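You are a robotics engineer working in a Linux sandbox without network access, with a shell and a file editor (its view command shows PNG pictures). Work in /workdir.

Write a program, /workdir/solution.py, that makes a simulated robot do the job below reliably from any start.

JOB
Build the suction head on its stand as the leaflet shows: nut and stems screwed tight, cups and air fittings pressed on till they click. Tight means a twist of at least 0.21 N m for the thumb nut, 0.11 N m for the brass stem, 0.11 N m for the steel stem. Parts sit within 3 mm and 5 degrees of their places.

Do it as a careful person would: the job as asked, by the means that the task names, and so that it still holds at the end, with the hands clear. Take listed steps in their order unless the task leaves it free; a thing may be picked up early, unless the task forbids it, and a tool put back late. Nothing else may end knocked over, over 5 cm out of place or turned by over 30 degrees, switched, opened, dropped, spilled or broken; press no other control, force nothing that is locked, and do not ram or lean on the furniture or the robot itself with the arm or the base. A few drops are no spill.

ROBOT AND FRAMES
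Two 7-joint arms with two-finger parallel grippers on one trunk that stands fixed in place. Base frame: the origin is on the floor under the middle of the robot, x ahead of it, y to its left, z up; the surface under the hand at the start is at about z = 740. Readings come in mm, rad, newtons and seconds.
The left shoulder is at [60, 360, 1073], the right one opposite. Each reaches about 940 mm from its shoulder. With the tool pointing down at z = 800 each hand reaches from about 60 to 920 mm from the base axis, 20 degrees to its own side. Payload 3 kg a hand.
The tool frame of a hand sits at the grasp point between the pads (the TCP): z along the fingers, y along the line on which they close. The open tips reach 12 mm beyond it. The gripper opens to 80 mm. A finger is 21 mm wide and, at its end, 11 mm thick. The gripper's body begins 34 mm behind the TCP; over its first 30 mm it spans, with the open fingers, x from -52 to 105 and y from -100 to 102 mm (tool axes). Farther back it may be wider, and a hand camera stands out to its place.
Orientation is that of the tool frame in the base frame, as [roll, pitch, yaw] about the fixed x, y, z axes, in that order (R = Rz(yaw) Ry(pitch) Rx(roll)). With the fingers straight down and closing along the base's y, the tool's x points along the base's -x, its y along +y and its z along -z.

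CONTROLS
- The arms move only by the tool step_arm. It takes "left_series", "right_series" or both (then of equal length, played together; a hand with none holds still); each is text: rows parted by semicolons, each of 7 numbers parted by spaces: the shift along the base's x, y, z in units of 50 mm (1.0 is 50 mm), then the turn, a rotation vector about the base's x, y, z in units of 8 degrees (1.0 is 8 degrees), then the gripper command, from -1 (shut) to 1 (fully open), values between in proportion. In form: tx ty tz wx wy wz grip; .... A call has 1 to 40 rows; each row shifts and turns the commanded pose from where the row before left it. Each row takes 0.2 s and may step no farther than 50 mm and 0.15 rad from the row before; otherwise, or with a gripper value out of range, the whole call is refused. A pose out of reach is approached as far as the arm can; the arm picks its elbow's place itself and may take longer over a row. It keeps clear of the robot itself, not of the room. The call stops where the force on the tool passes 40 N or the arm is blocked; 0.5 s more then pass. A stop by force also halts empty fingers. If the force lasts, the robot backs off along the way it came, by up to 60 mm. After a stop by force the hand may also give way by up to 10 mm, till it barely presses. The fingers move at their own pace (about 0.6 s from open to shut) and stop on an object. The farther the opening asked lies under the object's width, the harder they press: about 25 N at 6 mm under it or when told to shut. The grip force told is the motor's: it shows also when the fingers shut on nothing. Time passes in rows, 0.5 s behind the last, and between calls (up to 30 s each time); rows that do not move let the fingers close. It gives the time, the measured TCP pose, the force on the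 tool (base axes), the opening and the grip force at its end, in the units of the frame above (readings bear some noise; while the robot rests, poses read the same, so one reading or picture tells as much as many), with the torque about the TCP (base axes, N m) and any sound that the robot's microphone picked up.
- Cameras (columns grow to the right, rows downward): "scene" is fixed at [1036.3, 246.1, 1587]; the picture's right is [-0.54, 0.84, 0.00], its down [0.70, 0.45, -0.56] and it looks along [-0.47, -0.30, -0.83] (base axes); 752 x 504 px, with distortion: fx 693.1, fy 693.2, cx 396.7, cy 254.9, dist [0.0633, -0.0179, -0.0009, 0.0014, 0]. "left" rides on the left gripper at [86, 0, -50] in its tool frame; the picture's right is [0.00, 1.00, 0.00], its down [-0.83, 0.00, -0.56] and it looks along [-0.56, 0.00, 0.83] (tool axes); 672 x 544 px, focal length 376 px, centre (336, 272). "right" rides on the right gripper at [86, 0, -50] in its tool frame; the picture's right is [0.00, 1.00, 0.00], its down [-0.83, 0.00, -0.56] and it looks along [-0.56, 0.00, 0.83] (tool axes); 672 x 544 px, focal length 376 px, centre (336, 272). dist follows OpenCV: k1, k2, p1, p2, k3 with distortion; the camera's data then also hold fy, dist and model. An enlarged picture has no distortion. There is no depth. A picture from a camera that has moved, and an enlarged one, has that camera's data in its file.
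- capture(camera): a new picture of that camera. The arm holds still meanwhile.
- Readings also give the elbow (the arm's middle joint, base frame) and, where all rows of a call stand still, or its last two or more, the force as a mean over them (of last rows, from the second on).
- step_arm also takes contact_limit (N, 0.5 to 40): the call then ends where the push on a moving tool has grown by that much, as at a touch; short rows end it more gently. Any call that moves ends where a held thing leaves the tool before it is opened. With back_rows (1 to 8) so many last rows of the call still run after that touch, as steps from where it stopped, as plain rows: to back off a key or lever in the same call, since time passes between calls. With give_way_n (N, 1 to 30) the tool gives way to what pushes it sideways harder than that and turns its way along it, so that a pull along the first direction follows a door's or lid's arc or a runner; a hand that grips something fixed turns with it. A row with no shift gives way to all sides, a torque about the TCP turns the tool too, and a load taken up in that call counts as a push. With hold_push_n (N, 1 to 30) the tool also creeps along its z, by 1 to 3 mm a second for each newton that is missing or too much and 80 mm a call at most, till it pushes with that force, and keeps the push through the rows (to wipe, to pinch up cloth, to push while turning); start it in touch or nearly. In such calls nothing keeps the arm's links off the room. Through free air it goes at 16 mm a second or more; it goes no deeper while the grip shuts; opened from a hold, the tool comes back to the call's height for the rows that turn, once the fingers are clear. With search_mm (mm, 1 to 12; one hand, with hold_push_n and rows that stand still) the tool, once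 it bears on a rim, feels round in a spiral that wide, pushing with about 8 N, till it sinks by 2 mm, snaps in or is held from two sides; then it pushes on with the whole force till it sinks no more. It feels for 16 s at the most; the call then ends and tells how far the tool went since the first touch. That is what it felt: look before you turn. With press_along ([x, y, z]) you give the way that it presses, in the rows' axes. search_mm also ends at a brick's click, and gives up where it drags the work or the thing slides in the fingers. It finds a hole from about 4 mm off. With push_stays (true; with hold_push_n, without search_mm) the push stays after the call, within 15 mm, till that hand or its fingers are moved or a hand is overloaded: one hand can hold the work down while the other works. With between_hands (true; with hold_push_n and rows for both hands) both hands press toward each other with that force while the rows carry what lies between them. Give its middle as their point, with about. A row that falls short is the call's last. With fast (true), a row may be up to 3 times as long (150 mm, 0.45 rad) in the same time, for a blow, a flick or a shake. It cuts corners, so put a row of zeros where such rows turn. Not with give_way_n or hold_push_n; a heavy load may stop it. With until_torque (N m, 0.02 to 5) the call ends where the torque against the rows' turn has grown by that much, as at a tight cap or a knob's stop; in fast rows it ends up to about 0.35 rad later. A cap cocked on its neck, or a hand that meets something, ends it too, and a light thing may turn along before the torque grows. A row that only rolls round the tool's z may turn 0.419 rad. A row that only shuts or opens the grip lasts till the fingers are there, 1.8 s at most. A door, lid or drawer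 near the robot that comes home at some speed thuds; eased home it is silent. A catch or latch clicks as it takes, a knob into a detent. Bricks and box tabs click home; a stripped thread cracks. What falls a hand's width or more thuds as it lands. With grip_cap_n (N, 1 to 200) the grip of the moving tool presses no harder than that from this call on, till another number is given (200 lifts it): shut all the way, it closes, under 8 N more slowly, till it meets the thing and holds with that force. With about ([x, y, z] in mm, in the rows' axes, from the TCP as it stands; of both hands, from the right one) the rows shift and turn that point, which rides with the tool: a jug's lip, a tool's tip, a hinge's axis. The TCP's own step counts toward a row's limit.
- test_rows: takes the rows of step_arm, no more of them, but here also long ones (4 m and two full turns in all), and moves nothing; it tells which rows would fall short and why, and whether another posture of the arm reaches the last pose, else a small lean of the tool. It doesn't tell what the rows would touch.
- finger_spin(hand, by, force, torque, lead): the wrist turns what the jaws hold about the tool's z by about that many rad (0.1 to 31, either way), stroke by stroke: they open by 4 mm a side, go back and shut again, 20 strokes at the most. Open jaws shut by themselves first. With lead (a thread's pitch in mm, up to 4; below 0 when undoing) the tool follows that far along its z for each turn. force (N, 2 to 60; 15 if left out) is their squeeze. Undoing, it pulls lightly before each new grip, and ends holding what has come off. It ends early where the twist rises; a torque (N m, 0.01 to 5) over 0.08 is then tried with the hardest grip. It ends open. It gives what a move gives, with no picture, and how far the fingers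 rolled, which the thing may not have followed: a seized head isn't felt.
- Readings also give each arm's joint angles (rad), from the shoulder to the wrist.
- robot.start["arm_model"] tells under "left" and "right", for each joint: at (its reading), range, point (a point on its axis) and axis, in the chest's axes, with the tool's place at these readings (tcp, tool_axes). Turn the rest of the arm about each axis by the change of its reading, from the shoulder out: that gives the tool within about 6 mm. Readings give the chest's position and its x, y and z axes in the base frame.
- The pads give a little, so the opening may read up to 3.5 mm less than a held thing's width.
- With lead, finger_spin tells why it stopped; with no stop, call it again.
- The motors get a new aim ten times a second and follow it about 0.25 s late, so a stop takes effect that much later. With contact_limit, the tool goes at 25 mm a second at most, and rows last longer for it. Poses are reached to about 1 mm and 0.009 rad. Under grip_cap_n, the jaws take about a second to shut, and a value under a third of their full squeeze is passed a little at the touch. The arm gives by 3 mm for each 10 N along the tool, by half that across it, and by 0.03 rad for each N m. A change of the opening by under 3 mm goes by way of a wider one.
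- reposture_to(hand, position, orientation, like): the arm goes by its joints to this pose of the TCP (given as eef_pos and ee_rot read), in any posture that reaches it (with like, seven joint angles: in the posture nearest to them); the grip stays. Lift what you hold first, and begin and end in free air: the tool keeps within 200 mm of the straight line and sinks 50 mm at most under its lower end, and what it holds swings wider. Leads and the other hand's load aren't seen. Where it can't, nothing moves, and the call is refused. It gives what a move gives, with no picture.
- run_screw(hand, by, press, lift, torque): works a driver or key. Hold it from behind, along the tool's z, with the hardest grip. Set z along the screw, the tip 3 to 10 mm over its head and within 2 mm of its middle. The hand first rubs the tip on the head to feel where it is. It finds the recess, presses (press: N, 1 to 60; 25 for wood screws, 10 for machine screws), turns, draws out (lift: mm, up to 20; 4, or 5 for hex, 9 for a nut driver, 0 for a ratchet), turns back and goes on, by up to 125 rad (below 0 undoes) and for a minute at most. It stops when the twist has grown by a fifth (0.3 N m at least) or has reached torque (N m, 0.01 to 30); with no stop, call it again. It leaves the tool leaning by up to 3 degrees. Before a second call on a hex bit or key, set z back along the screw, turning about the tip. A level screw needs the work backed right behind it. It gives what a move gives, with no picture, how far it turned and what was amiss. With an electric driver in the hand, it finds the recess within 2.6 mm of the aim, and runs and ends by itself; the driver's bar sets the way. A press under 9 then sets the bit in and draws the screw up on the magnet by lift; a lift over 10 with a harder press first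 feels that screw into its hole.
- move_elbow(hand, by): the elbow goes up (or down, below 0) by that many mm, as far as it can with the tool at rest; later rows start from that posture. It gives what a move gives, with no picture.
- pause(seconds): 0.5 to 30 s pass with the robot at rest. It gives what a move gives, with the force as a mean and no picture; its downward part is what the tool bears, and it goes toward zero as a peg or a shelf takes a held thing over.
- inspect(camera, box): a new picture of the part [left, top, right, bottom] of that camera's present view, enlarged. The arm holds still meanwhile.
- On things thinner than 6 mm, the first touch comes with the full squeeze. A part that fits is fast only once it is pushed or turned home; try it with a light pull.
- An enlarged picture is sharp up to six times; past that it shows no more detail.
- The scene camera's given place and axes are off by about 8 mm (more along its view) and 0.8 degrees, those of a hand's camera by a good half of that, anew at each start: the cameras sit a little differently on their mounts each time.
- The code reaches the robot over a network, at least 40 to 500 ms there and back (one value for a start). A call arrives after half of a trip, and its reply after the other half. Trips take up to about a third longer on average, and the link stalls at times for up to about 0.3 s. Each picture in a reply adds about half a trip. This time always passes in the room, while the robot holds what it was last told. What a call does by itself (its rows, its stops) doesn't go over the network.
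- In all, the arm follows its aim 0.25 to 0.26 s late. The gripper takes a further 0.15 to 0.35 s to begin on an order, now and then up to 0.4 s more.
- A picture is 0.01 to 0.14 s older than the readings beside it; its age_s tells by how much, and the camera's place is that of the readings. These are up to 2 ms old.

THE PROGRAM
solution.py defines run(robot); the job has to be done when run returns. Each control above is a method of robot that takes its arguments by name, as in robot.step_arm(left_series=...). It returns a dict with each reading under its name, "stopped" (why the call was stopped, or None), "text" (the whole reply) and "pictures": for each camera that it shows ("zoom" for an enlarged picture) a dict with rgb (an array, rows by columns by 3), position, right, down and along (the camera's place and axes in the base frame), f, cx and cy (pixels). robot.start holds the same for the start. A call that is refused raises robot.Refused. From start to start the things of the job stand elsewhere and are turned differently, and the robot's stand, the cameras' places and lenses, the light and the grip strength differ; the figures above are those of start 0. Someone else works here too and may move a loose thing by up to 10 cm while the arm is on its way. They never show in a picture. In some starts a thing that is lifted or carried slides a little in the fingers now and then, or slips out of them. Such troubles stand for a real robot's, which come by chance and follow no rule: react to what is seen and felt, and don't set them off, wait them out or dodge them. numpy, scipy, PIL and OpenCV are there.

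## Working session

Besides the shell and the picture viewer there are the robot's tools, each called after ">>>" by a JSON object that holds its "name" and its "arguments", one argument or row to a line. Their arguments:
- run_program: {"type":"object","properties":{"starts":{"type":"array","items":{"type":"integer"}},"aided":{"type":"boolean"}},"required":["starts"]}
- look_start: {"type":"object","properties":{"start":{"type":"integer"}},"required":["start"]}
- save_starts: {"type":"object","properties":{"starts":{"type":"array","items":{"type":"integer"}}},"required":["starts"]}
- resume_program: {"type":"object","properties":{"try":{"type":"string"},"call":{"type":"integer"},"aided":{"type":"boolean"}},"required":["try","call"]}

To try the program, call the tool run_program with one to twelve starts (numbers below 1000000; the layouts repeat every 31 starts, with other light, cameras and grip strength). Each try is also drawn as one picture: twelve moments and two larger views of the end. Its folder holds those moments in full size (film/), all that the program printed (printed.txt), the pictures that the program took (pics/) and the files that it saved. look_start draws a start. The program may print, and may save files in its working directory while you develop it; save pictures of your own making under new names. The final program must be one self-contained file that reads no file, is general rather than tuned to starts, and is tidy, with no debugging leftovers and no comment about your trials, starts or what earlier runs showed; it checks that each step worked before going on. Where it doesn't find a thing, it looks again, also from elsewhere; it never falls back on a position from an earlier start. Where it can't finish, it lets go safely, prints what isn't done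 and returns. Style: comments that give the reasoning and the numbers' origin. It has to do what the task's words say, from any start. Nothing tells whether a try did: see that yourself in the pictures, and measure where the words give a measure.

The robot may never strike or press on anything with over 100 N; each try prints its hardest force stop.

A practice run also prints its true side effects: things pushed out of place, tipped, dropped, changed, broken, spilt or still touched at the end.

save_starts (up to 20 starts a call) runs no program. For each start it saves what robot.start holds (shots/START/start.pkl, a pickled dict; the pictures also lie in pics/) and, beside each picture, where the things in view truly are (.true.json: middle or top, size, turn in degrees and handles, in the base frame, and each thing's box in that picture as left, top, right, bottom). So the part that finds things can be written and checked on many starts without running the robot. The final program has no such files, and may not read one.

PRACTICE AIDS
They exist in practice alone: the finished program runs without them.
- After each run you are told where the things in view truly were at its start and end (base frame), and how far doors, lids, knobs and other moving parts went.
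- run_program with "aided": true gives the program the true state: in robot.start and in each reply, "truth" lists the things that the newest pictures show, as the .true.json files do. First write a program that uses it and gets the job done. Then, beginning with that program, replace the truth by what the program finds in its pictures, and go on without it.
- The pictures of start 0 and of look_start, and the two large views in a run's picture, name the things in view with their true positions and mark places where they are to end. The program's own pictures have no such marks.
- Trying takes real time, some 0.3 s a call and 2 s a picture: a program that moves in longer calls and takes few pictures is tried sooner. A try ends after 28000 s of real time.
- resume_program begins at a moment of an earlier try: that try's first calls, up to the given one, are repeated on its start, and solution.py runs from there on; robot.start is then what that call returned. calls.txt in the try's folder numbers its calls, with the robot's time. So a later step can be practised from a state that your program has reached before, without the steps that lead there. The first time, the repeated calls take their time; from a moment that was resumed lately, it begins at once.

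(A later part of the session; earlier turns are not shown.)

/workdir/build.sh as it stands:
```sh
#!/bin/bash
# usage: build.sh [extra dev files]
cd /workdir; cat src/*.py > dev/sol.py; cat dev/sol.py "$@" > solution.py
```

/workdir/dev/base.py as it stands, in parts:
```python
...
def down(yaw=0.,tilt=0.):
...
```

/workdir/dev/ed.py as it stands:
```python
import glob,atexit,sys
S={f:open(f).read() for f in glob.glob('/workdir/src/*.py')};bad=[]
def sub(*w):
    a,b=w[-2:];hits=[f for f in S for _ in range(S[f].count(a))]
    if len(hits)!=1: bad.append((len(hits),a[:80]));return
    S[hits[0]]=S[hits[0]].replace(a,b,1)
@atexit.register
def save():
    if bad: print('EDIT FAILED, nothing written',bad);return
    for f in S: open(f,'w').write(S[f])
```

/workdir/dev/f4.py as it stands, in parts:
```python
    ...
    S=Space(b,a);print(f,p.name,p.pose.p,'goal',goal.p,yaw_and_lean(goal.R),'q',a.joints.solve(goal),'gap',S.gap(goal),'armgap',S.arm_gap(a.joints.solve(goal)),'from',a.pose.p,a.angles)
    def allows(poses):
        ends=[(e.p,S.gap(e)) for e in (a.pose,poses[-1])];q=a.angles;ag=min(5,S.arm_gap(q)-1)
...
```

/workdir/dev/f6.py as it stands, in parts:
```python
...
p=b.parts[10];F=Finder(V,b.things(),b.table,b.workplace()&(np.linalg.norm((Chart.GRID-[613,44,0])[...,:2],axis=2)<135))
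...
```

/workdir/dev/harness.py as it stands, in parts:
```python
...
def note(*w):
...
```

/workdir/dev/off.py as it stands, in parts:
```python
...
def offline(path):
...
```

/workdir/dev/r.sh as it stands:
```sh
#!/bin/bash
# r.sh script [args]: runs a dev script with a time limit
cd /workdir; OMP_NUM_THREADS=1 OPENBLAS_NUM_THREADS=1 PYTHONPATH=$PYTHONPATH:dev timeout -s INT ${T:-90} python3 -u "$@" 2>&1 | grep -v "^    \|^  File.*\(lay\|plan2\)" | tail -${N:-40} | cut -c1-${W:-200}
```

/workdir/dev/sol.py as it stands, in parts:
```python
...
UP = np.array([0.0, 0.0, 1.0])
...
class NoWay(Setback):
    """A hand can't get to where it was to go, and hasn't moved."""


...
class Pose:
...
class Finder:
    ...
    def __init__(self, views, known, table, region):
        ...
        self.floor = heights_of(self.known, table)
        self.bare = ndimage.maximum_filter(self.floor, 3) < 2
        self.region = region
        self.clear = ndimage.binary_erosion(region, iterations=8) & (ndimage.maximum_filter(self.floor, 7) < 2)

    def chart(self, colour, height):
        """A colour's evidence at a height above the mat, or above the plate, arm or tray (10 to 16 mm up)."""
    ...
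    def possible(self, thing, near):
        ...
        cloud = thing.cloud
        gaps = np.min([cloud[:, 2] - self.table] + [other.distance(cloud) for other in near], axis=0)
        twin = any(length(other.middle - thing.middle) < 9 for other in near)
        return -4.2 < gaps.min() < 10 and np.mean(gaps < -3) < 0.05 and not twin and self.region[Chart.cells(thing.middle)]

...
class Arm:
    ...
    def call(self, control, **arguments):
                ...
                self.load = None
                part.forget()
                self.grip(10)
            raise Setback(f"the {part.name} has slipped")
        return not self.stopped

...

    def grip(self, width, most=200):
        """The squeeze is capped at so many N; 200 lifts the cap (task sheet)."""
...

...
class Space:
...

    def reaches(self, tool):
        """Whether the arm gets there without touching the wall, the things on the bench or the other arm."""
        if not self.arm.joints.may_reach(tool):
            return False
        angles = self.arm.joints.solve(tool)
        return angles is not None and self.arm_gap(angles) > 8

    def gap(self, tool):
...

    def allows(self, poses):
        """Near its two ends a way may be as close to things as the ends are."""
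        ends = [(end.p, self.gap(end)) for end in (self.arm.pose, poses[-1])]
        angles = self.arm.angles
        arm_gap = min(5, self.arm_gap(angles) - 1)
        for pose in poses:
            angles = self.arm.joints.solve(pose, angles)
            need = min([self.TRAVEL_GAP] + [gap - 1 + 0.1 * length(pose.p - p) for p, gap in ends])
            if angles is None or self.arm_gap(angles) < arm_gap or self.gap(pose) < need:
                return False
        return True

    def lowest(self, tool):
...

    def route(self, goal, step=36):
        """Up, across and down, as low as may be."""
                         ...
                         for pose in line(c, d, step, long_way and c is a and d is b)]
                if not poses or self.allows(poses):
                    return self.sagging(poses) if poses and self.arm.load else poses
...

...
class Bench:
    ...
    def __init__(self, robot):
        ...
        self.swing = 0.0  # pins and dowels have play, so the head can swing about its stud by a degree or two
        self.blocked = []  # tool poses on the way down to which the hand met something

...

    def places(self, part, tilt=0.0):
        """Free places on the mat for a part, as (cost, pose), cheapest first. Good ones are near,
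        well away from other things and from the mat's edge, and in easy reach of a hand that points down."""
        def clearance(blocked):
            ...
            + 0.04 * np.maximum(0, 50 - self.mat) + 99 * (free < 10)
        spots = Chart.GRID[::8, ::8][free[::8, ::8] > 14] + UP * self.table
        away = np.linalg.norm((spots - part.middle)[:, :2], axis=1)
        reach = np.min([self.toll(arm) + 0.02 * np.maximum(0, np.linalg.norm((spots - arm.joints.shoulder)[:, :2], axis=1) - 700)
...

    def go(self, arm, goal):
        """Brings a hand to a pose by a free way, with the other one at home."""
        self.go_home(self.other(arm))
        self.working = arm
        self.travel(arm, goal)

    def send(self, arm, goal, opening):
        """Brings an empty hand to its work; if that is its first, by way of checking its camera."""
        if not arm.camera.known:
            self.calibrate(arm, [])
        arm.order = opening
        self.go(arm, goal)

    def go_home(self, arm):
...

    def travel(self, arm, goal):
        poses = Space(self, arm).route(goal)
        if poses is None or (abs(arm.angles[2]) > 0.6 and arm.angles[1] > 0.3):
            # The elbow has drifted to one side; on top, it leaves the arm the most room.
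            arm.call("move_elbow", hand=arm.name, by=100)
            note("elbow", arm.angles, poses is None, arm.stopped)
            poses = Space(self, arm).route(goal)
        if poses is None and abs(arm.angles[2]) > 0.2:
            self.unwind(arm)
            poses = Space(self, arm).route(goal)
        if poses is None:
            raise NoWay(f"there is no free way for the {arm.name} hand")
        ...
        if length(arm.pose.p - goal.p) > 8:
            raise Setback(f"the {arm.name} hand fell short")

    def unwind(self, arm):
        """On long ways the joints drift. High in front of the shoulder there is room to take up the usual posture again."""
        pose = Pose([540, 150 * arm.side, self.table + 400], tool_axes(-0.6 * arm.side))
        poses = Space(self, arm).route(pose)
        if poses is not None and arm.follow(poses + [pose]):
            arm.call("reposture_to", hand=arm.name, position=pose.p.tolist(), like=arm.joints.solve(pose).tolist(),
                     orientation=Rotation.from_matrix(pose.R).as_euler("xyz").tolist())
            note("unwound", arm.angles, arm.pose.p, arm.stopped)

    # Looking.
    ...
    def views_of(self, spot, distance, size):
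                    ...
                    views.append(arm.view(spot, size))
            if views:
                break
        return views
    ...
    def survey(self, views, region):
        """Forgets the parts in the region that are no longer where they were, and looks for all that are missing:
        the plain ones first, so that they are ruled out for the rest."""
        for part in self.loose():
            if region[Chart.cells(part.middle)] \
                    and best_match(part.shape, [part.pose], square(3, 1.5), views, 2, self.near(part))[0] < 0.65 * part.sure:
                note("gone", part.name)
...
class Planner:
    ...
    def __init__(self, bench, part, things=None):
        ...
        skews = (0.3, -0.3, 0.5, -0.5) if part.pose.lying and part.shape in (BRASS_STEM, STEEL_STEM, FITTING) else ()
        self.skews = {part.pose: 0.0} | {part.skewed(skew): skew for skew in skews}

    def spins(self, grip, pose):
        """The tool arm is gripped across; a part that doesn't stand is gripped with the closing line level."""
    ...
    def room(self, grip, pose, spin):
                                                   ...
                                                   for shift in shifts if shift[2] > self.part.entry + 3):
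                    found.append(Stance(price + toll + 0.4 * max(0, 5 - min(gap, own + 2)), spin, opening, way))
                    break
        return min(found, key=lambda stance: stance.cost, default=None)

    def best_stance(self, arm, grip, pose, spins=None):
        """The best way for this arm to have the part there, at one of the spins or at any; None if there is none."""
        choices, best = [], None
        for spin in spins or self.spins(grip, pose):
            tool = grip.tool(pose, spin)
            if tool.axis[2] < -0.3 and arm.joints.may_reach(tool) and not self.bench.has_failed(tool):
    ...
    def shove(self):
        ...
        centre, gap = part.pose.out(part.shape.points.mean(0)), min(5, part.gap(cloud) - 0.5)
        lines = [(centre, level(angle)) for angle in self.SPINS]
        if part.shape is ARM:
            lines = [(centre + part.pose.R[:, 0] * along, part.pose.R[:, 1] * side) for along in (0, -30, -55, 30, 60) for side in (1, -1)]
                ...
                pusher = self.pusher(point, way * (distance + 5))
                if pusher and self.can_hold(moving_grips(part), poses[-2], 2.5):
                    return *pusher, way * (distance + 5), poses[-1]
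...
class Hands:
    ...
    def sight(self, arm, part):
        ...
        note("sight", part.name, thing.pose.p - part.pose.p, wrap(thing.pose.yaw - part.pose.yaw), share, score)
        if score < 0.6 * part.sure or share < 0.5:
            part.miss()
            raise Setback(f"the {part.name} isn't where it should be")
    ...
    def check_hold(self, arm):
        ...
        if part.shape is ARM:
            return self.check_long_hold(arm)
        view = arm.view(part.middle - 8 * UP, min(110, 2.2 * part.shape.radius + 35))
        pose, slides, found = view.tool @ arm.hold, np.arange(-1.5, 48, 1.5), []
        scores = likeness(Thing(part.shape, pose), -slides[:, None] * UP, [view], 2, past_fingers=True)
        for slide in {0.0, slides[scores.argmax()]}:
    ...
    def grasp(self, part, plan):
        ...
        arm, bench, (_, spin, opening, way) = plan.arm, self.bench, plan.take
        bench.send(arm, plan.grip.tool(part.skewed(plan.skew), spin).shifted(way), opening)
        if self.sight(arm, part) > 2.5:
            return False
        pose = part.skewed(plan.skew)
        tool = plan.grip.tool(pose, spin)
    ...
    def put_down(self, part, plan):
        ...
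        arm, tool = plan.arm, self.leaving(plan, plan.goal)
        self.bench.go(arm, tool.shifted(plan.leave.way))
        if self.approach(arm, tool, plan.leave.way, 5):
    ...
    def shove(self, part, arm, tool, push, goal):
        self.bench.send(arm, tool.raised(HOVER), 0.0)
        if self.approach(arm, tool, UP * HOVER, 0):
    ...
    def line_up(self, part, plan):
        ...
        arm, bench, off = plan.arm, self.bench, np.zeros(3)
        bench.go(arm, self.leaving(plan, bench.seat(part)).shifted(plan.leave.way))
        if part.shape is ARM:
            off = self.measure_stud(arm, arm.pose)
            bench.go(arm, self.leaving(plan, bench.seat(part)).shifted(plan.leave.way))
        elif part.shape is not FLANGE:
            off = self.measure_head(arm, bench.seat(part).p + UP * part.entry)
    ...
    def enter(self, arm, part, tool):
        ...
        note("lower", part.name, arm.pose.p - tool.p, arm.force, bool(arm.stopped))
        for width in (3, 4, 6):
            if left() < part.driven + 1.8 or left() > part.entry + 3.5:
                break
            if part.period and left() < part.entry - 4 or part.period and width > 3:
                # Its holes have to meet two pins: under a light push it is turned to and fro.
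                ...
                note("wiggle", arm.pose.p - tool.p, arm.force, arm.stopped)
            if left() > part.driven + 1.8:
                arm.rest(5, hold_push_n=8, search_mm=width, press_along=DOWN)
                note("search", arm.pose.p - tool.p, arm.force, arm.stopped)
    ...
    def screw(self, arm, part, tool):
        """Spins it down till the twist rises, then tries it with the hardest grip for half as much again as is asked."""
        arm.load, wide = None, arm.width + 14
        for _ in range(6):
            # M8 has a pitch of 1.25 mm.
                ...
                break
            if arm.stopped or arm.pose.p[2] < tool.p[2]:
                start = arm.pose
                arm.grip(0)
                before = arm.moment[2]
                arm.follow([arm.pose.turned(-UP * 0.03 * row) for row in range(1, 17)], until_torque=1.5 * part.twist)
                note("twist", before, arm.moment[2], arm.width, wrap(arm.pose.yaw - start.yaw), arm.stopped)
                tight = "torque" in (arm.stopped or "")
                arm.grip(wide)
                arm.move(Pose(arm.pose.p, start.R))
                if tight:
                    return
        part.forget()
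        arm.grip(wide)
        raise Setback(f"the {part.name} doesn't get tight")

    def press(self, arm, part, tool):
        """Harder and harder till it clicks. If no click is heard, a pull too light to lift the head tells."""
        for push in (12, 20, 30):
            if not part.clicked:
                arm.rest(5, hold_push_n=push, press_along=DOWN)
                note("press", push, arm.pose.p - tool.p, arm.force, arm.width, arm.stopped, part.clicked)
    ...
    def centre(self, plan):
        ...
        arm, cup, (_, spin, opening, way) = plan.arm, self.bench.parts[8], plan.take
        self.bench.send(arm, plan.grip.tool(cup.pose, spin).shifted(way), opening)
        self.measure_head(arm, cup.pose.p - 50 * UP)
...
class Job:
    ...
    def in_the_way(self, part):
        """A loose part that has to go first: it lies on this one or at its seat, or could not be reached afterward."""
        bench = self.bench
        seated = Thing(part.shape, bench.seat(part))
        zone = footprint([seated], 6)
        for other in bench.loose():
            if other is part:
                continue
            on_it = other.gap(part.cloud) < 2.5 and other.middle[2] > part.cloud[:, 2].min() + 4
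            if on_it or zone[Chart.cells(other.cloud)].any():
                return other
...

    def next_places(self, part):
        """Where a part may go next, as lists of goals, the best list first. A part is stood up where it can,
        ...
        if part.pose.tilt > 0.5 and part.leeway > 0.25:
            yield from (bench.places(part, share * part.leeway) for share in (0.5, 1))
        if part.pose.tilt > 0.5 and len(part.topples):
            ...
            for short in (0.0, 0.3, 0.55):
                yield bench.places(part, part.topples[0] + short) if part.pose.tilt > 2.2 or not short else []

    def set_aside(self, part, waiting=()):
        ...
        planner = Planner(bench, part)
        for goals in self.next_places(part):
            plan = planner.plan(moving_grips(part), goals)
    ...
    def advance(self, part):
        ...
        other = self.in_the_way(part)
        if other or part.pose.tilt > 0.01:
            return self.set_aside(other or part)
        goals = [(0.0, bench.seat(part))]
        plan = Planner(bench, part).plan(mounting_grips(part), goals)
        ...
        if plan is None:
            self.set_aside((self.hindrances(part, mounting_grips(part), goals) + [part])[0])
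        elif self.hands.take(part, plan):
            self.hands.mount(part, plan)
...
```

```bash
cd /workdir/dev && cp -r ../src src_ctx7 && cat > e.py <<'E'
from ed import sub
sub('''    """A hand can't get to where it was to go, and hasn't moved."""''','''    """A hand can't get to where it was to go."""''')
# ways
sub('''    def reaches(self, tool):
        """Whether the arm gets there without touching the wall, the things on the bench or the other arm."""
        if not self.arm.joints.may_reach(tool):
            return False
        angles = self.arm.joints.solve(tool)
        return angles is not None and self.arm_gap(angles) > 8
''','''    def arm_room(self, tool):
        """How far the arm keeps from the wall, the things on the bench and the other arm; below 0 if out of reach."""
        angles = self.arm.joints.solve(tool) if self.arm.joints.may_reach(tool) else None
        return -1.0 if angles is None else self.arm_gap(angles)

    def reaches(self, tool):
        return self.arm_room(tool) > 8
''')
sub('''    def allows(self, poses):
        """Near its two ends a way may be as close to things as the ends are."""
        ends = [(end.p, self.gap(end)) for end in (self.arm.pose, poses[-1])]
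        angles = self.arm.angles
        arm_gap = min(5, self.arm_gap(angles) - 1)
        for pose in poses:
            angles = self.arm.joints.solve(pose, angles)
            need = min([self.TRAVEL_GAP] + [gap - 1 + 0.1 * length(pose.p - p) for p, gap in ends])
            if angles is None or self.arm_gap(angles) < arm_gap or self.gap(pose) < need:
                return False
        return True
''','''    def allows(self, poses, onward=None):
        """Straight above its two ends a way may pass close to things. The elbow drifts along it,
        and has to end so that the arm has room at the onward pose too."""
        ends = [(end, min(6, self.gap(end) - 1)) for end in (self.arm.pose, poses[-1])]
        angles = self.arm.angles
        arm_gap = min(5, self.arm_gap(angles) - 1)
        for pose in poses:
            angles = self.arm.joints.solve(pose, angles)
            need = min(gap + 0.3 * length((pose.p - end.p)[:2]) + 40 * length(turn_of(pose.R @ end.R.T)) for end, gap in ends)
            if angles is None or self.arm_gap(angles) < arm_gap or self.gap(pose) < min(need, self.TRAVEL_GAP):
                return False
        angles = self.arm.joints.solve(onward, angles) if onward else angles
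        return not onward or angles is not None and self.arm_gap(angles) > 6
''')
sub('''    def route(self, goal, step=36):''','''    def route(self, goal, onward=None, step=36):''')
sub('''                if not poses or self.allows(poses):''','''                if self.allows(poses or [goal], onward):''')
sub('''    def go(self, arm, goal):
        """Brings a hand to a pose by a free way, with the other one at home."""
        self.go_home(self.other(arm))
        self.working = arm
        self.travel(arm, goal)

    def send(self, arm, goal, opening):
        """Brings an empty hand to its work; if that is its first, by way of checking its camera."""
        if not arm.camera.known:
            self.calibrate(arm, [])
        arm.order = opening
        self.go(arm, goal)
''','''    def go(self, arm, goal, onward=None):
        """Brings a hand to a pose by a free way, with the other one at home."""
        self.go_home(self.other(arm))
        self.working = arm
        self.travel(arm, goal, onward)

    def go_over(self, arm, tool, way):
        """To the free end of the way to a tool pose. If the arm can't do that, the next plan avoids the pose."""
        try:
            self.go(arm, tool.shifted(way), tool)
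        except NoWay:
            self.blocked.append(tool)
            raise

    def send(self, arm, tool, way, opening):
        """Brings an empty hand to its work; if that is its first, by way of checking its camera."""
        if not arm.camera.known:
            self.calibrate(arm, [])
        arm.order = opening
        self.go_over(arm, tool, way)
''')
sub('''    def travel(self, arm, goal):
        poses = Space(self, arm).route(goal)
        if poses is None or (abs(arm.angles[2]) > 0.6 and arm.angles[1] > 0.3):
            # The elbow has drifted to one side; on top, it leaves the arm the most room.
            arm.call("move_elbow", hand=arm.name, by=100)
            note("elbow", arm.angles, poses is None, arm.stopped)
            poses = Space(self, arm).route(goal)
        if poses is None and abs(arm.angles[2]) > 0.2:
            self.unwind(arm)
            poses = Space(self, arm).route(goal)
''','''    def travel(self, arm, goal, onward=None):
        poses = Space(self, arm).route(goal, onward)
        if poses is None or (abs(arm.angles[2]) > 0.6 and arm.angles[1] > 0.3):
            # The elbow has drifted to one side; on top, it leaves the arm the most room.
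            arm.call("move_elbow", hand=arm.name, by=100)
            note("elbow", arm.angles, poses is None, arm.stopped)
            poses = Space(self, arm).route(goal, onward)
        if poses is None and self.unwind(arm, goal):
            poses = Space(self, arm).route(goal, onward)
''')
sub('''            raise Setback(f"the {arm.name} hand fell short")''','''            raise NoWay(f"the {arm.name} hand fell short")''')
sub('''    def unwind(self, arm):
        """On long ways the joints drift. High in front of the shoulder there is room to take up the usual posture again."""
        pose = Pose([540, 150 * arm.side, self.table + 400], tool_axes(-0.6 * arm.side))
        poses = Space(self, arm).route(pose)
        if poses is not None and arm.follow(poses + [pose]):
            arm.call("reposture_to", hand=arm.name, position=pose.p.tolist(), like=arm.joints.solve(pose).tolist(),
                     orientation=Rotation.from_matrix(pose.R).as_euler("xyz").tolist())
            note("unwound", arm.angles, arm.pose.p, arm.stopped)
''','''    def unwind(self, arm, goal):
        """The joints drift as the tool turns. High in front of the shoulder there is room to take up
        the usual posture again, if possible with the tool turned as at the goal already."""
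        shoulder, space = arm.joints.shoulder * [1, 1, 0], Space(self, arm)
        toward = Pose(shoulder + 540 * level(bearing(goal.p - shoulder)) + UP * (self.table + 370), goal.R)
        for pose in (toward, Pose([540, 150 * arm.side, self.table + 400], tool_axes(-0.6 * arm.side))):
            poses = space.route(pose) if space.reaches(pose) else None
            if poses is not None and arm.follow(poses + [pose]):
                arm.call("reposture_to", hand=arm.name, position=pose.p.tolist(), like=arm.joints.solve(pose).tolist(),
                         orientation=Rotation.from_matrix(pose.R).as_euler("xyz").tolist())
                note("unwound", arm.angles, arm.pose.p, arm.stopped)
                return True
        return False
''')
sub('''bench.send(arm, plan.grip.tool(part.skewed(plan.skew), spin).shifted(way), opening)
        if self.sight(arm, part) > 2.5:
            return False
''','''tool = plan.grip.tool(part.skewed(plan.skew), spin)
        bench.send(arm, tool, way, opening)
        # Should the part not show from here, the next plan comes from another side.
        bench.blocked.append(tool)
        off = self.sight(arm, part)
        bench.blocked.pop()
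        if off > 2.5:
            return False
''')
sub('''self.bench.go(arm, tool.shifted(plan.leave.way))''','''self.bench.go_over(arm, tool, plan.leave.way)''')
sub('''self.bench.send(arm, tool.raised(HOVER), 0.0)''','''self.bench.send(arm, tool, UP * HOVER, 0.0)''')
sub('''        bench.go(arm, self.leaving(plan, bench.seat(part)).shifted(plan.leave.way))
        if part.shape is ARM:
            off = self.measure_stud(arm, arm.pose)
            bench.go(arm, self.leaving(plan, bench.seat(part)).shifted(plan.leave.way))
''','''        bench.go_over(arm, self.leaving(plan, bench.seat(part)), plan.leave.way)
        if part.shape is ARM:
            off = self.measure_stud(arm, arm.pose)
            bench.go_over(arm, self.leaving(plan, bench.seat(part)), plan.leave.way)
''')
sub('''self.bench.send(arm, plan.grip.tool(cup.pose, spin).shifted(way), opening)''','''self.bench.send(arm, plan.grip.tool(cup.pose, spin), way, opening)''')
sub('''        part.forget()
        raise Setback(f"there is no way to grip the {part.name}")''','''        part.forget()
        bench.blocked.clear()
        raise Setback(f"there is no way to grip the {part.name}")''')
sub('''        self.blocked = []  # tool poses on the way down to which the hand met something''','''        self.blocked = []  # tool poses that were tried in vain''')
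# seeing
sub('''        if score < 0.6 * part.sure or share < 0.5:
            part.miss()''','''        # A sheen can take the colour from a part; then its edges have to fit all the better.
        if score < (0.3 if share > 0.8 else 0.6) * part.sure or share < 0.5:
            part.miss()''')
sub('''            return self.check_long_hold(arm)
''','''            return self.check_long_hold(arm)
        if unit((arm.pose @ LENS).p - part.middle)[2] > 0.95:
            return None  # from straight above, a slide doesn't show
''')
sub('''        self.skews = {part.pose: 0.0} | {part.skewed(skew): skew for skew in skews}
''','''        self.skews = {part.pose: 0.0} | {part.skewed(skew): skew for skew in skews}
        self.screens = [thing for thing in self.things if thing.gap(part.cloud[::9]) < 70]
''')
sub('''                    found.append(Stance(price + toll + 0.4 * max(0, 5 - min(gap, own + 2)), spin, opening, way))
                    break
        return min(found, key=lambda stance: stance.cost, default=None)
''','''                    found.append(Stance(price + toll + 0.4 * max(0, 5 - min(gap, own + 2)), spin, opening, way))
                    break
        best = min(found, key=lambda stance: stance.cost, default=None)
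        if best and skew is not None:
            # Before it is taken, the part is to be seen from the way's end.
            seen = in_sight(cloud[::len(cloud) // 20], (tool.shifted(best.way) @ LENS).p, self.screens).mean()
            best = best._replace(cost=best.cost + 4 * max(0.0, 0.8 - seen))
        return best
''')
sub('''            if stance and (not best or cost + stance.cost < best.cost) \\
                    and space.reaches(tool) and space.reaches(tool.shifted(stance.way).raised(30)):
                best = stance._replace(cost=cost + stance.cost)
''','''            if stance and (not best or cost + stance.cost < best.cost):
                # The elbow may drift, so an arm that passes within 35 mm of things costs more.
                room = space.arm_room(tool)
                cost += stance.cost + 0.04 * max(0.0, 35 - room)
                if room > 8 and (not best or cost < best.cost) and space.reaches(tool.shifted(stance.way).raised(30)):
                    best = stance._replace(cost=cost)
''')
sub('''        gaps = np.min([cloud[:, 2] - self.table] + [other.distance(cloud) for other in near], axis=0)
        twin = any(length(other.middle - thing.middle) < 9 for other in near)
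''','''        heights = cloud[:, 2] - self.table - self.ground[Chart.cells(cloud)]
        gaps = np.min([heights] + [other.distance(cloud) for other in near], axis=0)
        twin = any(isinstance(other, Part) and length(other.middle - thing.middle) < 9 for other in near)
''')
sub('''        self.bare = ndimage.maximum_filter(self.floor, 3) < 2
''','''        self.bare = ndimage.maximum_filter(self.floor, 3) < 2
        # Nothing reaches down into the stand's plate or the tray.
        self.ground = ndimage.minimum_filter(heights_of([thing for thing in known if thing.shape in (STAND, TRAY)], table), 5)
        self.ground = self.ground.clip(0, 9.6)
''')
sub('''        """Forgets the parts in the region that are no longer where they were, and looks for all that are missing:
        the plain ones first, so that they are ruled out for the rest."""
''','''        """Forgets the parts in the region that are no longer where they were, and looks for all that are missing:
        the plain ones first, so that they are ruled out for the rest."""
        if not views:
            raise NoWay("no hand gets to where it could look")
''')
sub('''        if views:
            self.survey(views, self.workplace() & (np.linalg.norm((Chart.GRID - spot)[..., :2], axis=2) < 135))''','''        if views:
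            self.survey(views, self.workplace() & (np.linalg.norm((Chart.GRID - spot)[..., :2], axis=2) < 135))''')
# screwing
sub('''        """Spins it down till the twist rises, then tries it with the hardest grip for half as much again as is asked."""
        arm.load, wide = None, arm.width + 14
        for _ in range(6):''','''        """Spins it down, a minute at a time. The light grip for that may slip on a part that is home,
        so each time it is then tried with the hardest grip, for half as much twist again as is asked."""
        arm.load, wide = None, arm.width + 14
        for _ in range(6):''')
sub('''            if arm.stopped or arm.pose.p[2] < tool.p[2]:
                start = arm.pose
                arm.grip(0)
                before = arm.moment[2]
                arm.follow([arm.pose.turned(-UP * 0.03 * row) for row in range(1, 17)], until_torque=1.5 * part.twist)
                note("twist", before, arm.moment[2], arm.width, wrap(arm.pose.yaw - start.yaw), arm.stopped)
                tight = "torque" in (arm.stopped or "")
                arm.grip(wide)
                arm.move(Pose(arm.pose.p, start.R))
                if tight:
                    return
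''','''            arm.grip(wide)
            arm.unroll()
            # The strokes let the hand wander. It is put back, and never lower than where the part ends.
            start = Pose([*tool.p[:2], np.clip(arm.pose.p[2] - 1, tool.p[2], tool.p[2] + part.driven)], arm.pose.R)
            arm.move(start)
            arm.grip(0)
            arm.follow([arm.pose.turned(-UP * 0.04 * row) for row in range(1, 21)], until_torque=1.5 * part.twist)
            note("twist", arm.angles, arm.force, arm.width, wrap(arm.pose.yaw - start.yaw), arm.stopped)
            tight = "torque" in (arm.stopped or "")
            arm.grip(wide)
            if tight:
                return
''')
sub('''    def grip(self, width, most=200):''','''    def unroll(self):
        """Turns the tool about the vertical till the wrist is in the middle of its range."""
        roll = ((self.joints.low[6] + self.joints.high[6]) / 2 - self.angles[6]) * self.joints.axes[6, 2]
        rows = int(abs(roll) / 0.14) + 1
        self.follow([self.pose.turned(UP * roll * row / rows) for row in range(1, rows + 1)], contact_limit=10)

    def grip(self, width, most=200):''')
sub('''        for width in (3, 4, 6):
            if left() < part.driven + 1.8 or left() > part.entry + 3.5:
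                break''','''        for width in (3, 4, 6):
            # A stem that stands on the rim of its hole is only 2 mm short, and would fall once it is let go.
            if left() < part.driven + (0.9 if part.twist and width == 3 else 1.8) or left() > part.entry + 3.5:
                break''')
sub('''            if left() > part.driven + 1.8:
                arm.rest(5, hold_push_n=8''','''            if left() > part.driven + 1.8 or part.twist:
                arm.rest(5, hold_push_n=8''')
# shoving, and places
sub('''                if pusher and self.can_hold(moving_grips(part), poses[-2], 2.5):''','''                if pusher and alone.can_hold(moving_grips(part), poses[-2], 3.5):''')
sub('''        lines = [(centre, level(angle)) for angle in self.SPINS]
''','''        lines, alone = [(centre, level(angle)) for angle in self.SPINS], Planner(self.bench, part, self.bench.fixed())
''')
sub('''    def places(self, part, tilt=0.0):
        """Free places on the mat for a part, as (cost, pose), cheapest first. Good ones are near,
        well away from other things and from the mat's edge, and in easy reach of a hand that points down."""''','''    def places(self, part, tilt=0.0, waiting=()):
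        """Free places on the mat for a part, as (cost, pose), cheapest first. Good ones are near, well away from other
        things and from the mat's edge, in easy reach of a hand that points down, and a hand's width from parts that wait."""''')
sub('''        spots = Chart.GRID[::8, ::8][free[::8, ::8] > 14] + UP * self.table
''','''        if waiting:
            prices += 0.03 * np.maximum(0, 110 - clearance(footprint(waiting)))
        spots = Chart.GRID[::8, ::8][free[::8, ::8] > 14] + UP * self.table
''')
sub('''    def next_places(self, part):''','''    def next_places(self, part, waiting):''')
sub('''        bench = self.bench
        if part.pose.tilt < 2.2 or not len(part.topples):
            places = bench.places(part)
            if part is bench.next_part():
                planner, seat = Planner(bench, part), [(0.0, bench.seat(part))]
                yield [(cost, place) for cost, place in places if planner.plan_from(place, mounting_grips(part), seat)]
            yield places
''','''        bench, places = self.bench, functools.partial(self.bench.places, part, waiting=waiting)
        if part.pose.tilt < 2.2 or not len(part.topples):
            if part is bench.next_part():
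                planner, seat = Planner(bench, part), [(0.0, bench.seat(part))]
                yield [(cost, place) for cost, place in places() if planner.plan_from(place, mounting_grips(part), seat)]
            yield places()
''')
sub('''(bench.places(part, share * part.leeway) for share''','''(places(share * part.leeway) for share''')
sub('''yield bench.places(part, part.topples[0] + short) if''','''yield places(part.topples[0] + short) if''')
sub('''for goals in self.next_places(part):''','''for goals in self.next_places(part, waiting):''')
sub('''        if other or part.pose.tilt > 0.01:
            return self.set_aside(other or part)
''','''        if other or part.pose.tilt > 0.01:
            return self.set_aside(other, (part,)) if other else self.set_aside(part)
''')
sub('''            self.set_aside((self.hindrances(part, mounting_grips(part), goals) + [part])[0])
''','''            others = self.hindrances(part, mounting_grips(part), goals)
            self.set_aside(others[0], (part,)) if others else self.set_aside(part)
''')
E
python3 e.py; cd ..; ./build.sh dev/harness.py; sed -i 's/def allows(poses):/def allows(poses,onward=None):/' dev/f4.py; cat > dev/f10.py <<'E'
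from off import *
for f in sys.argv[1:]:
    run,n=f.split(':');j=offline(f'runs/{run}/state_{n}.pkl');b=j.bench;p=b.next_part();t=time.time()
    if p.pose is None:
        a=b.working;print(f,'home',Space(b,a).route(b.home(a)) is not None,Space(b,a).gap(a.pose),Space(b,a).arm_gap(a.angles),a.angles);continue
    pl=Planner(b,p).plan(mounting_grips(p),[(0,b.seat(p))])
    if pl is None: print(f,'no plan',[o.name for o in j.hindrances(p,mounting_grips(p),[(0,b.seat(p))])],Planner(b,p).shove());continue
    a=pl.arm;tool=pl.grip.tool(p.pose,pl.take.spin);a.order=pl.take.opening
    r=Space(b,a).route(tool.shifted(pl.take.way),tool);print(f,p.name,a.name,round(pl.cost,1),tool.axis,r and len(r),round(time.time()-t))
E
T=400 dev/r.sh dev/f10.py 036_start50:259 036_start51:256 036_start57:274 036_start54:253 036_start58:107 036_start49:338 036_start53:263;  dev/r.sh dev/f6.py | sed -n 4p
```

```text
036_start50:259 orange cup right 0.5 [ 0. -0. -1.] 19 1
036_start51:256 outer air fitting left 7.9 [-0.21 -0.79 -0.58] 18 23
036_start57:274 inner air fitting left 1.3 [-0.    0.3  -0.96] 6 2
036_start54:253 home True 30.0 120.4398947543441 [-0.28  0.63  0.8   2.63 -0.59 -0.22 -0.62]
036_start58:107 no plan [] None
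036_start49:338 outer air fitting right 8.1 [-0.7  -0.41 -0.58] 3 19
036_start53:263 outer air fitting left 7.5 [ 0.58  0.58 -0.58] 5 21
[614.    44.   739.49] 1 0.64 [613.89  44.43 749.97]
```

```bash
cd /workdir; cat > dev/f8.py <<'E'
from off import *
j=offline('runs/036_start58/state_107.pkl');b=j.bench;part=b.parts[2];S=Planner(b,part);A=Planner(b,part,b.fixed())
print(b.leaflet.pose.into(part.pose.out([[0,0,0],[67,0,0],[166,0,0]])))
cloud=S.space(b.working,part.pose).cloud;centre,gap=part.pose.out(part.shape.points.mean(0)),min(5,part.gap(cloud)-.5)
lines=[(centre+part.pose.R[:,0]*al,part.pose.R[:,1]*side,al,side) for al in(-30,-55,-75) for side in(1,-1)]
for d,(point,way,al,side) in itertools.product((30,45,60,80),lines):
    if way[1]<0: continue
    poses=[S.pushed(point,way*d*s) for s in(.2,.4,.6,.8,1)];g=min(Thing(ARM,p).gap(cloud) for p in poses)
    pu=S.pusher(point,way*(d+5));q=poses[-1];print(d,al,round(g),bool(pu),bool(A.pusher(point,way*(d+5))),b.leaflet.pose.into(q.out([[0,0,0],[67,0,0],[166,0,0]]))[:,1],A.can_hold(moving_grips(part),poses[-2],3.5),A.can_hold(moving_grips(part),poses[-1],9))
for g in moving_grips(part)[:1]+[g for g in moving_grips(part) if g.along==46][:1]:
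    t=g.tool(q,0);print([round(Hand(g.width+7).gap(t,th.cloud,30)) for th in b.fixed()])
E
T=200 dev/r.sh dev/f8.py
```

```text
[[-102.02  -91.4    -1.39]
 [ -37.44  -73.53   -1.39]
 [  57.97  -47.13   -1.39]]
30 -30 17 True True [-127.14  -96.25  -50.61] False False
30 -55 23 True True [-122.34  -88.66  -38.89] False False
30 -75 21 True True [-117.5   -84.26  -35.13] False False
45 -30 15 True True [-144.54 -107.62  -53.05] False False
45 -55 22 False True [-137.05  -96.24  -35.92] False False
45 -75 17 False True [-129.85  -89.63  -30.2 ] False False
60 -30 6 False True [-161.55 -118.99  -56.1 ] False False
60 -55 17 False True [-151.1  -103.82  -33.95] False False
60 -75 12 False True [-141.58  -95.01  -26.2 ] False False
80 -30 -5 False True [-183.5  -134.16  -61.25] False False
80 -55 0 False True [-168.62 -113.94  -33.16] False False
80 -75 9 False True [-156.09 -102.2   -22.56] False False
[30, 30, 30, 30, 30]
[30, 30, 30, 30, 30]
```

```bash
cd /workdir; ls; wc -l src/*.py; cat build.sh; cat dev/f8.py; cat dev/r.sh
```

```text
build.sh
dev
mont.py
pics
runs
shots
solution.py
src
start0
v
    12 src/00_head.py
   345 src/10_geometry.py
   113 src/20_shapes.py
    79 src/25_parts.py
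   154 src/30_vision.py
   175 src/35_search.py
    52 src/36_fixtures.py
   118 src/37_finder.py
   217 src/40_arm.py
   103 src/50_space.py
   330 src/55_bench.py
   260 src/60_grips.py
   336 src/70_hands.py
   210 src/80_job.py
  2504 total
#!/bin/bash
# usage: build.sh [extra dev files]
cd /workdir; cat src/*.py > dev/sol.py; cat dev/sol.py "$@" > solution.py
from off import *
j=offline('runs/036_start58/state_107.pkl');b=j.bench;part=b.parts[2];S=Planner(b,part);A=Planner(b,part,b.fixed())
print(b.leaflet.pose.into(part.pose.out([[0,0,0],[67,0,0],[166,0,0]])))
cloud=S.space(b.working,part.pose).cloud;centre,gap=part.pose.out(part.shape.points.mean(0)),min(5,part.gap(cloud)-.5)
lines=[(centre+part.pose.R[:,0]*al,part.pose.R[:,1]*side,al,side) for al in(-30,-55,-75) for side in(1,-1)]
for d,(point,way,al,side) in itertools.product((30,45,60,80),lines):
    if way[1]<0: continue
    poses=[S.pushed(point,way*d*s) for s in(.2,.4,.6,.8,1)];g=min(Thing(ARM,p).gap(cloud) for p in poses)
    pu=S.pusher(point,way*(d+5));q=poses[-1];print(d,al,round(g),bool(pu),bool(A.pusher(point,way*(d+5))),b.leaflet.pose.into(q.out([[0,0,0],[67,0,0],[166,0,0]]))[:,1],A.can_hold(moving_grips(part),poses[-2],3.5),A.can_hold(moving_grips(part),poses[-1],9))
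for g in moving_grips(part)[:1]+[g for g in moving_grips(part) if g.along==46][:1]:
    t=g.tool(q,0);print([round(Hand(g.width+7).gap(t,th.cloud,30)) for th in b.fixed()])
#!/bin/bash
# r.sh script [args]: runs a dev script with a time limit
cd /workdir; OMP_NUM_THREADS=1 OPENBLAS_NUM_THREADS=1 PYTHONPATH=$PYTHONPATH:dev timeout -s INT ${T:-90} python3 -u "$@" 2>&1 | grep -v "^    \|^  File.*\(lay\|plan2\)" | tail -${N:-40} | cut -c1-${W:-200}
```

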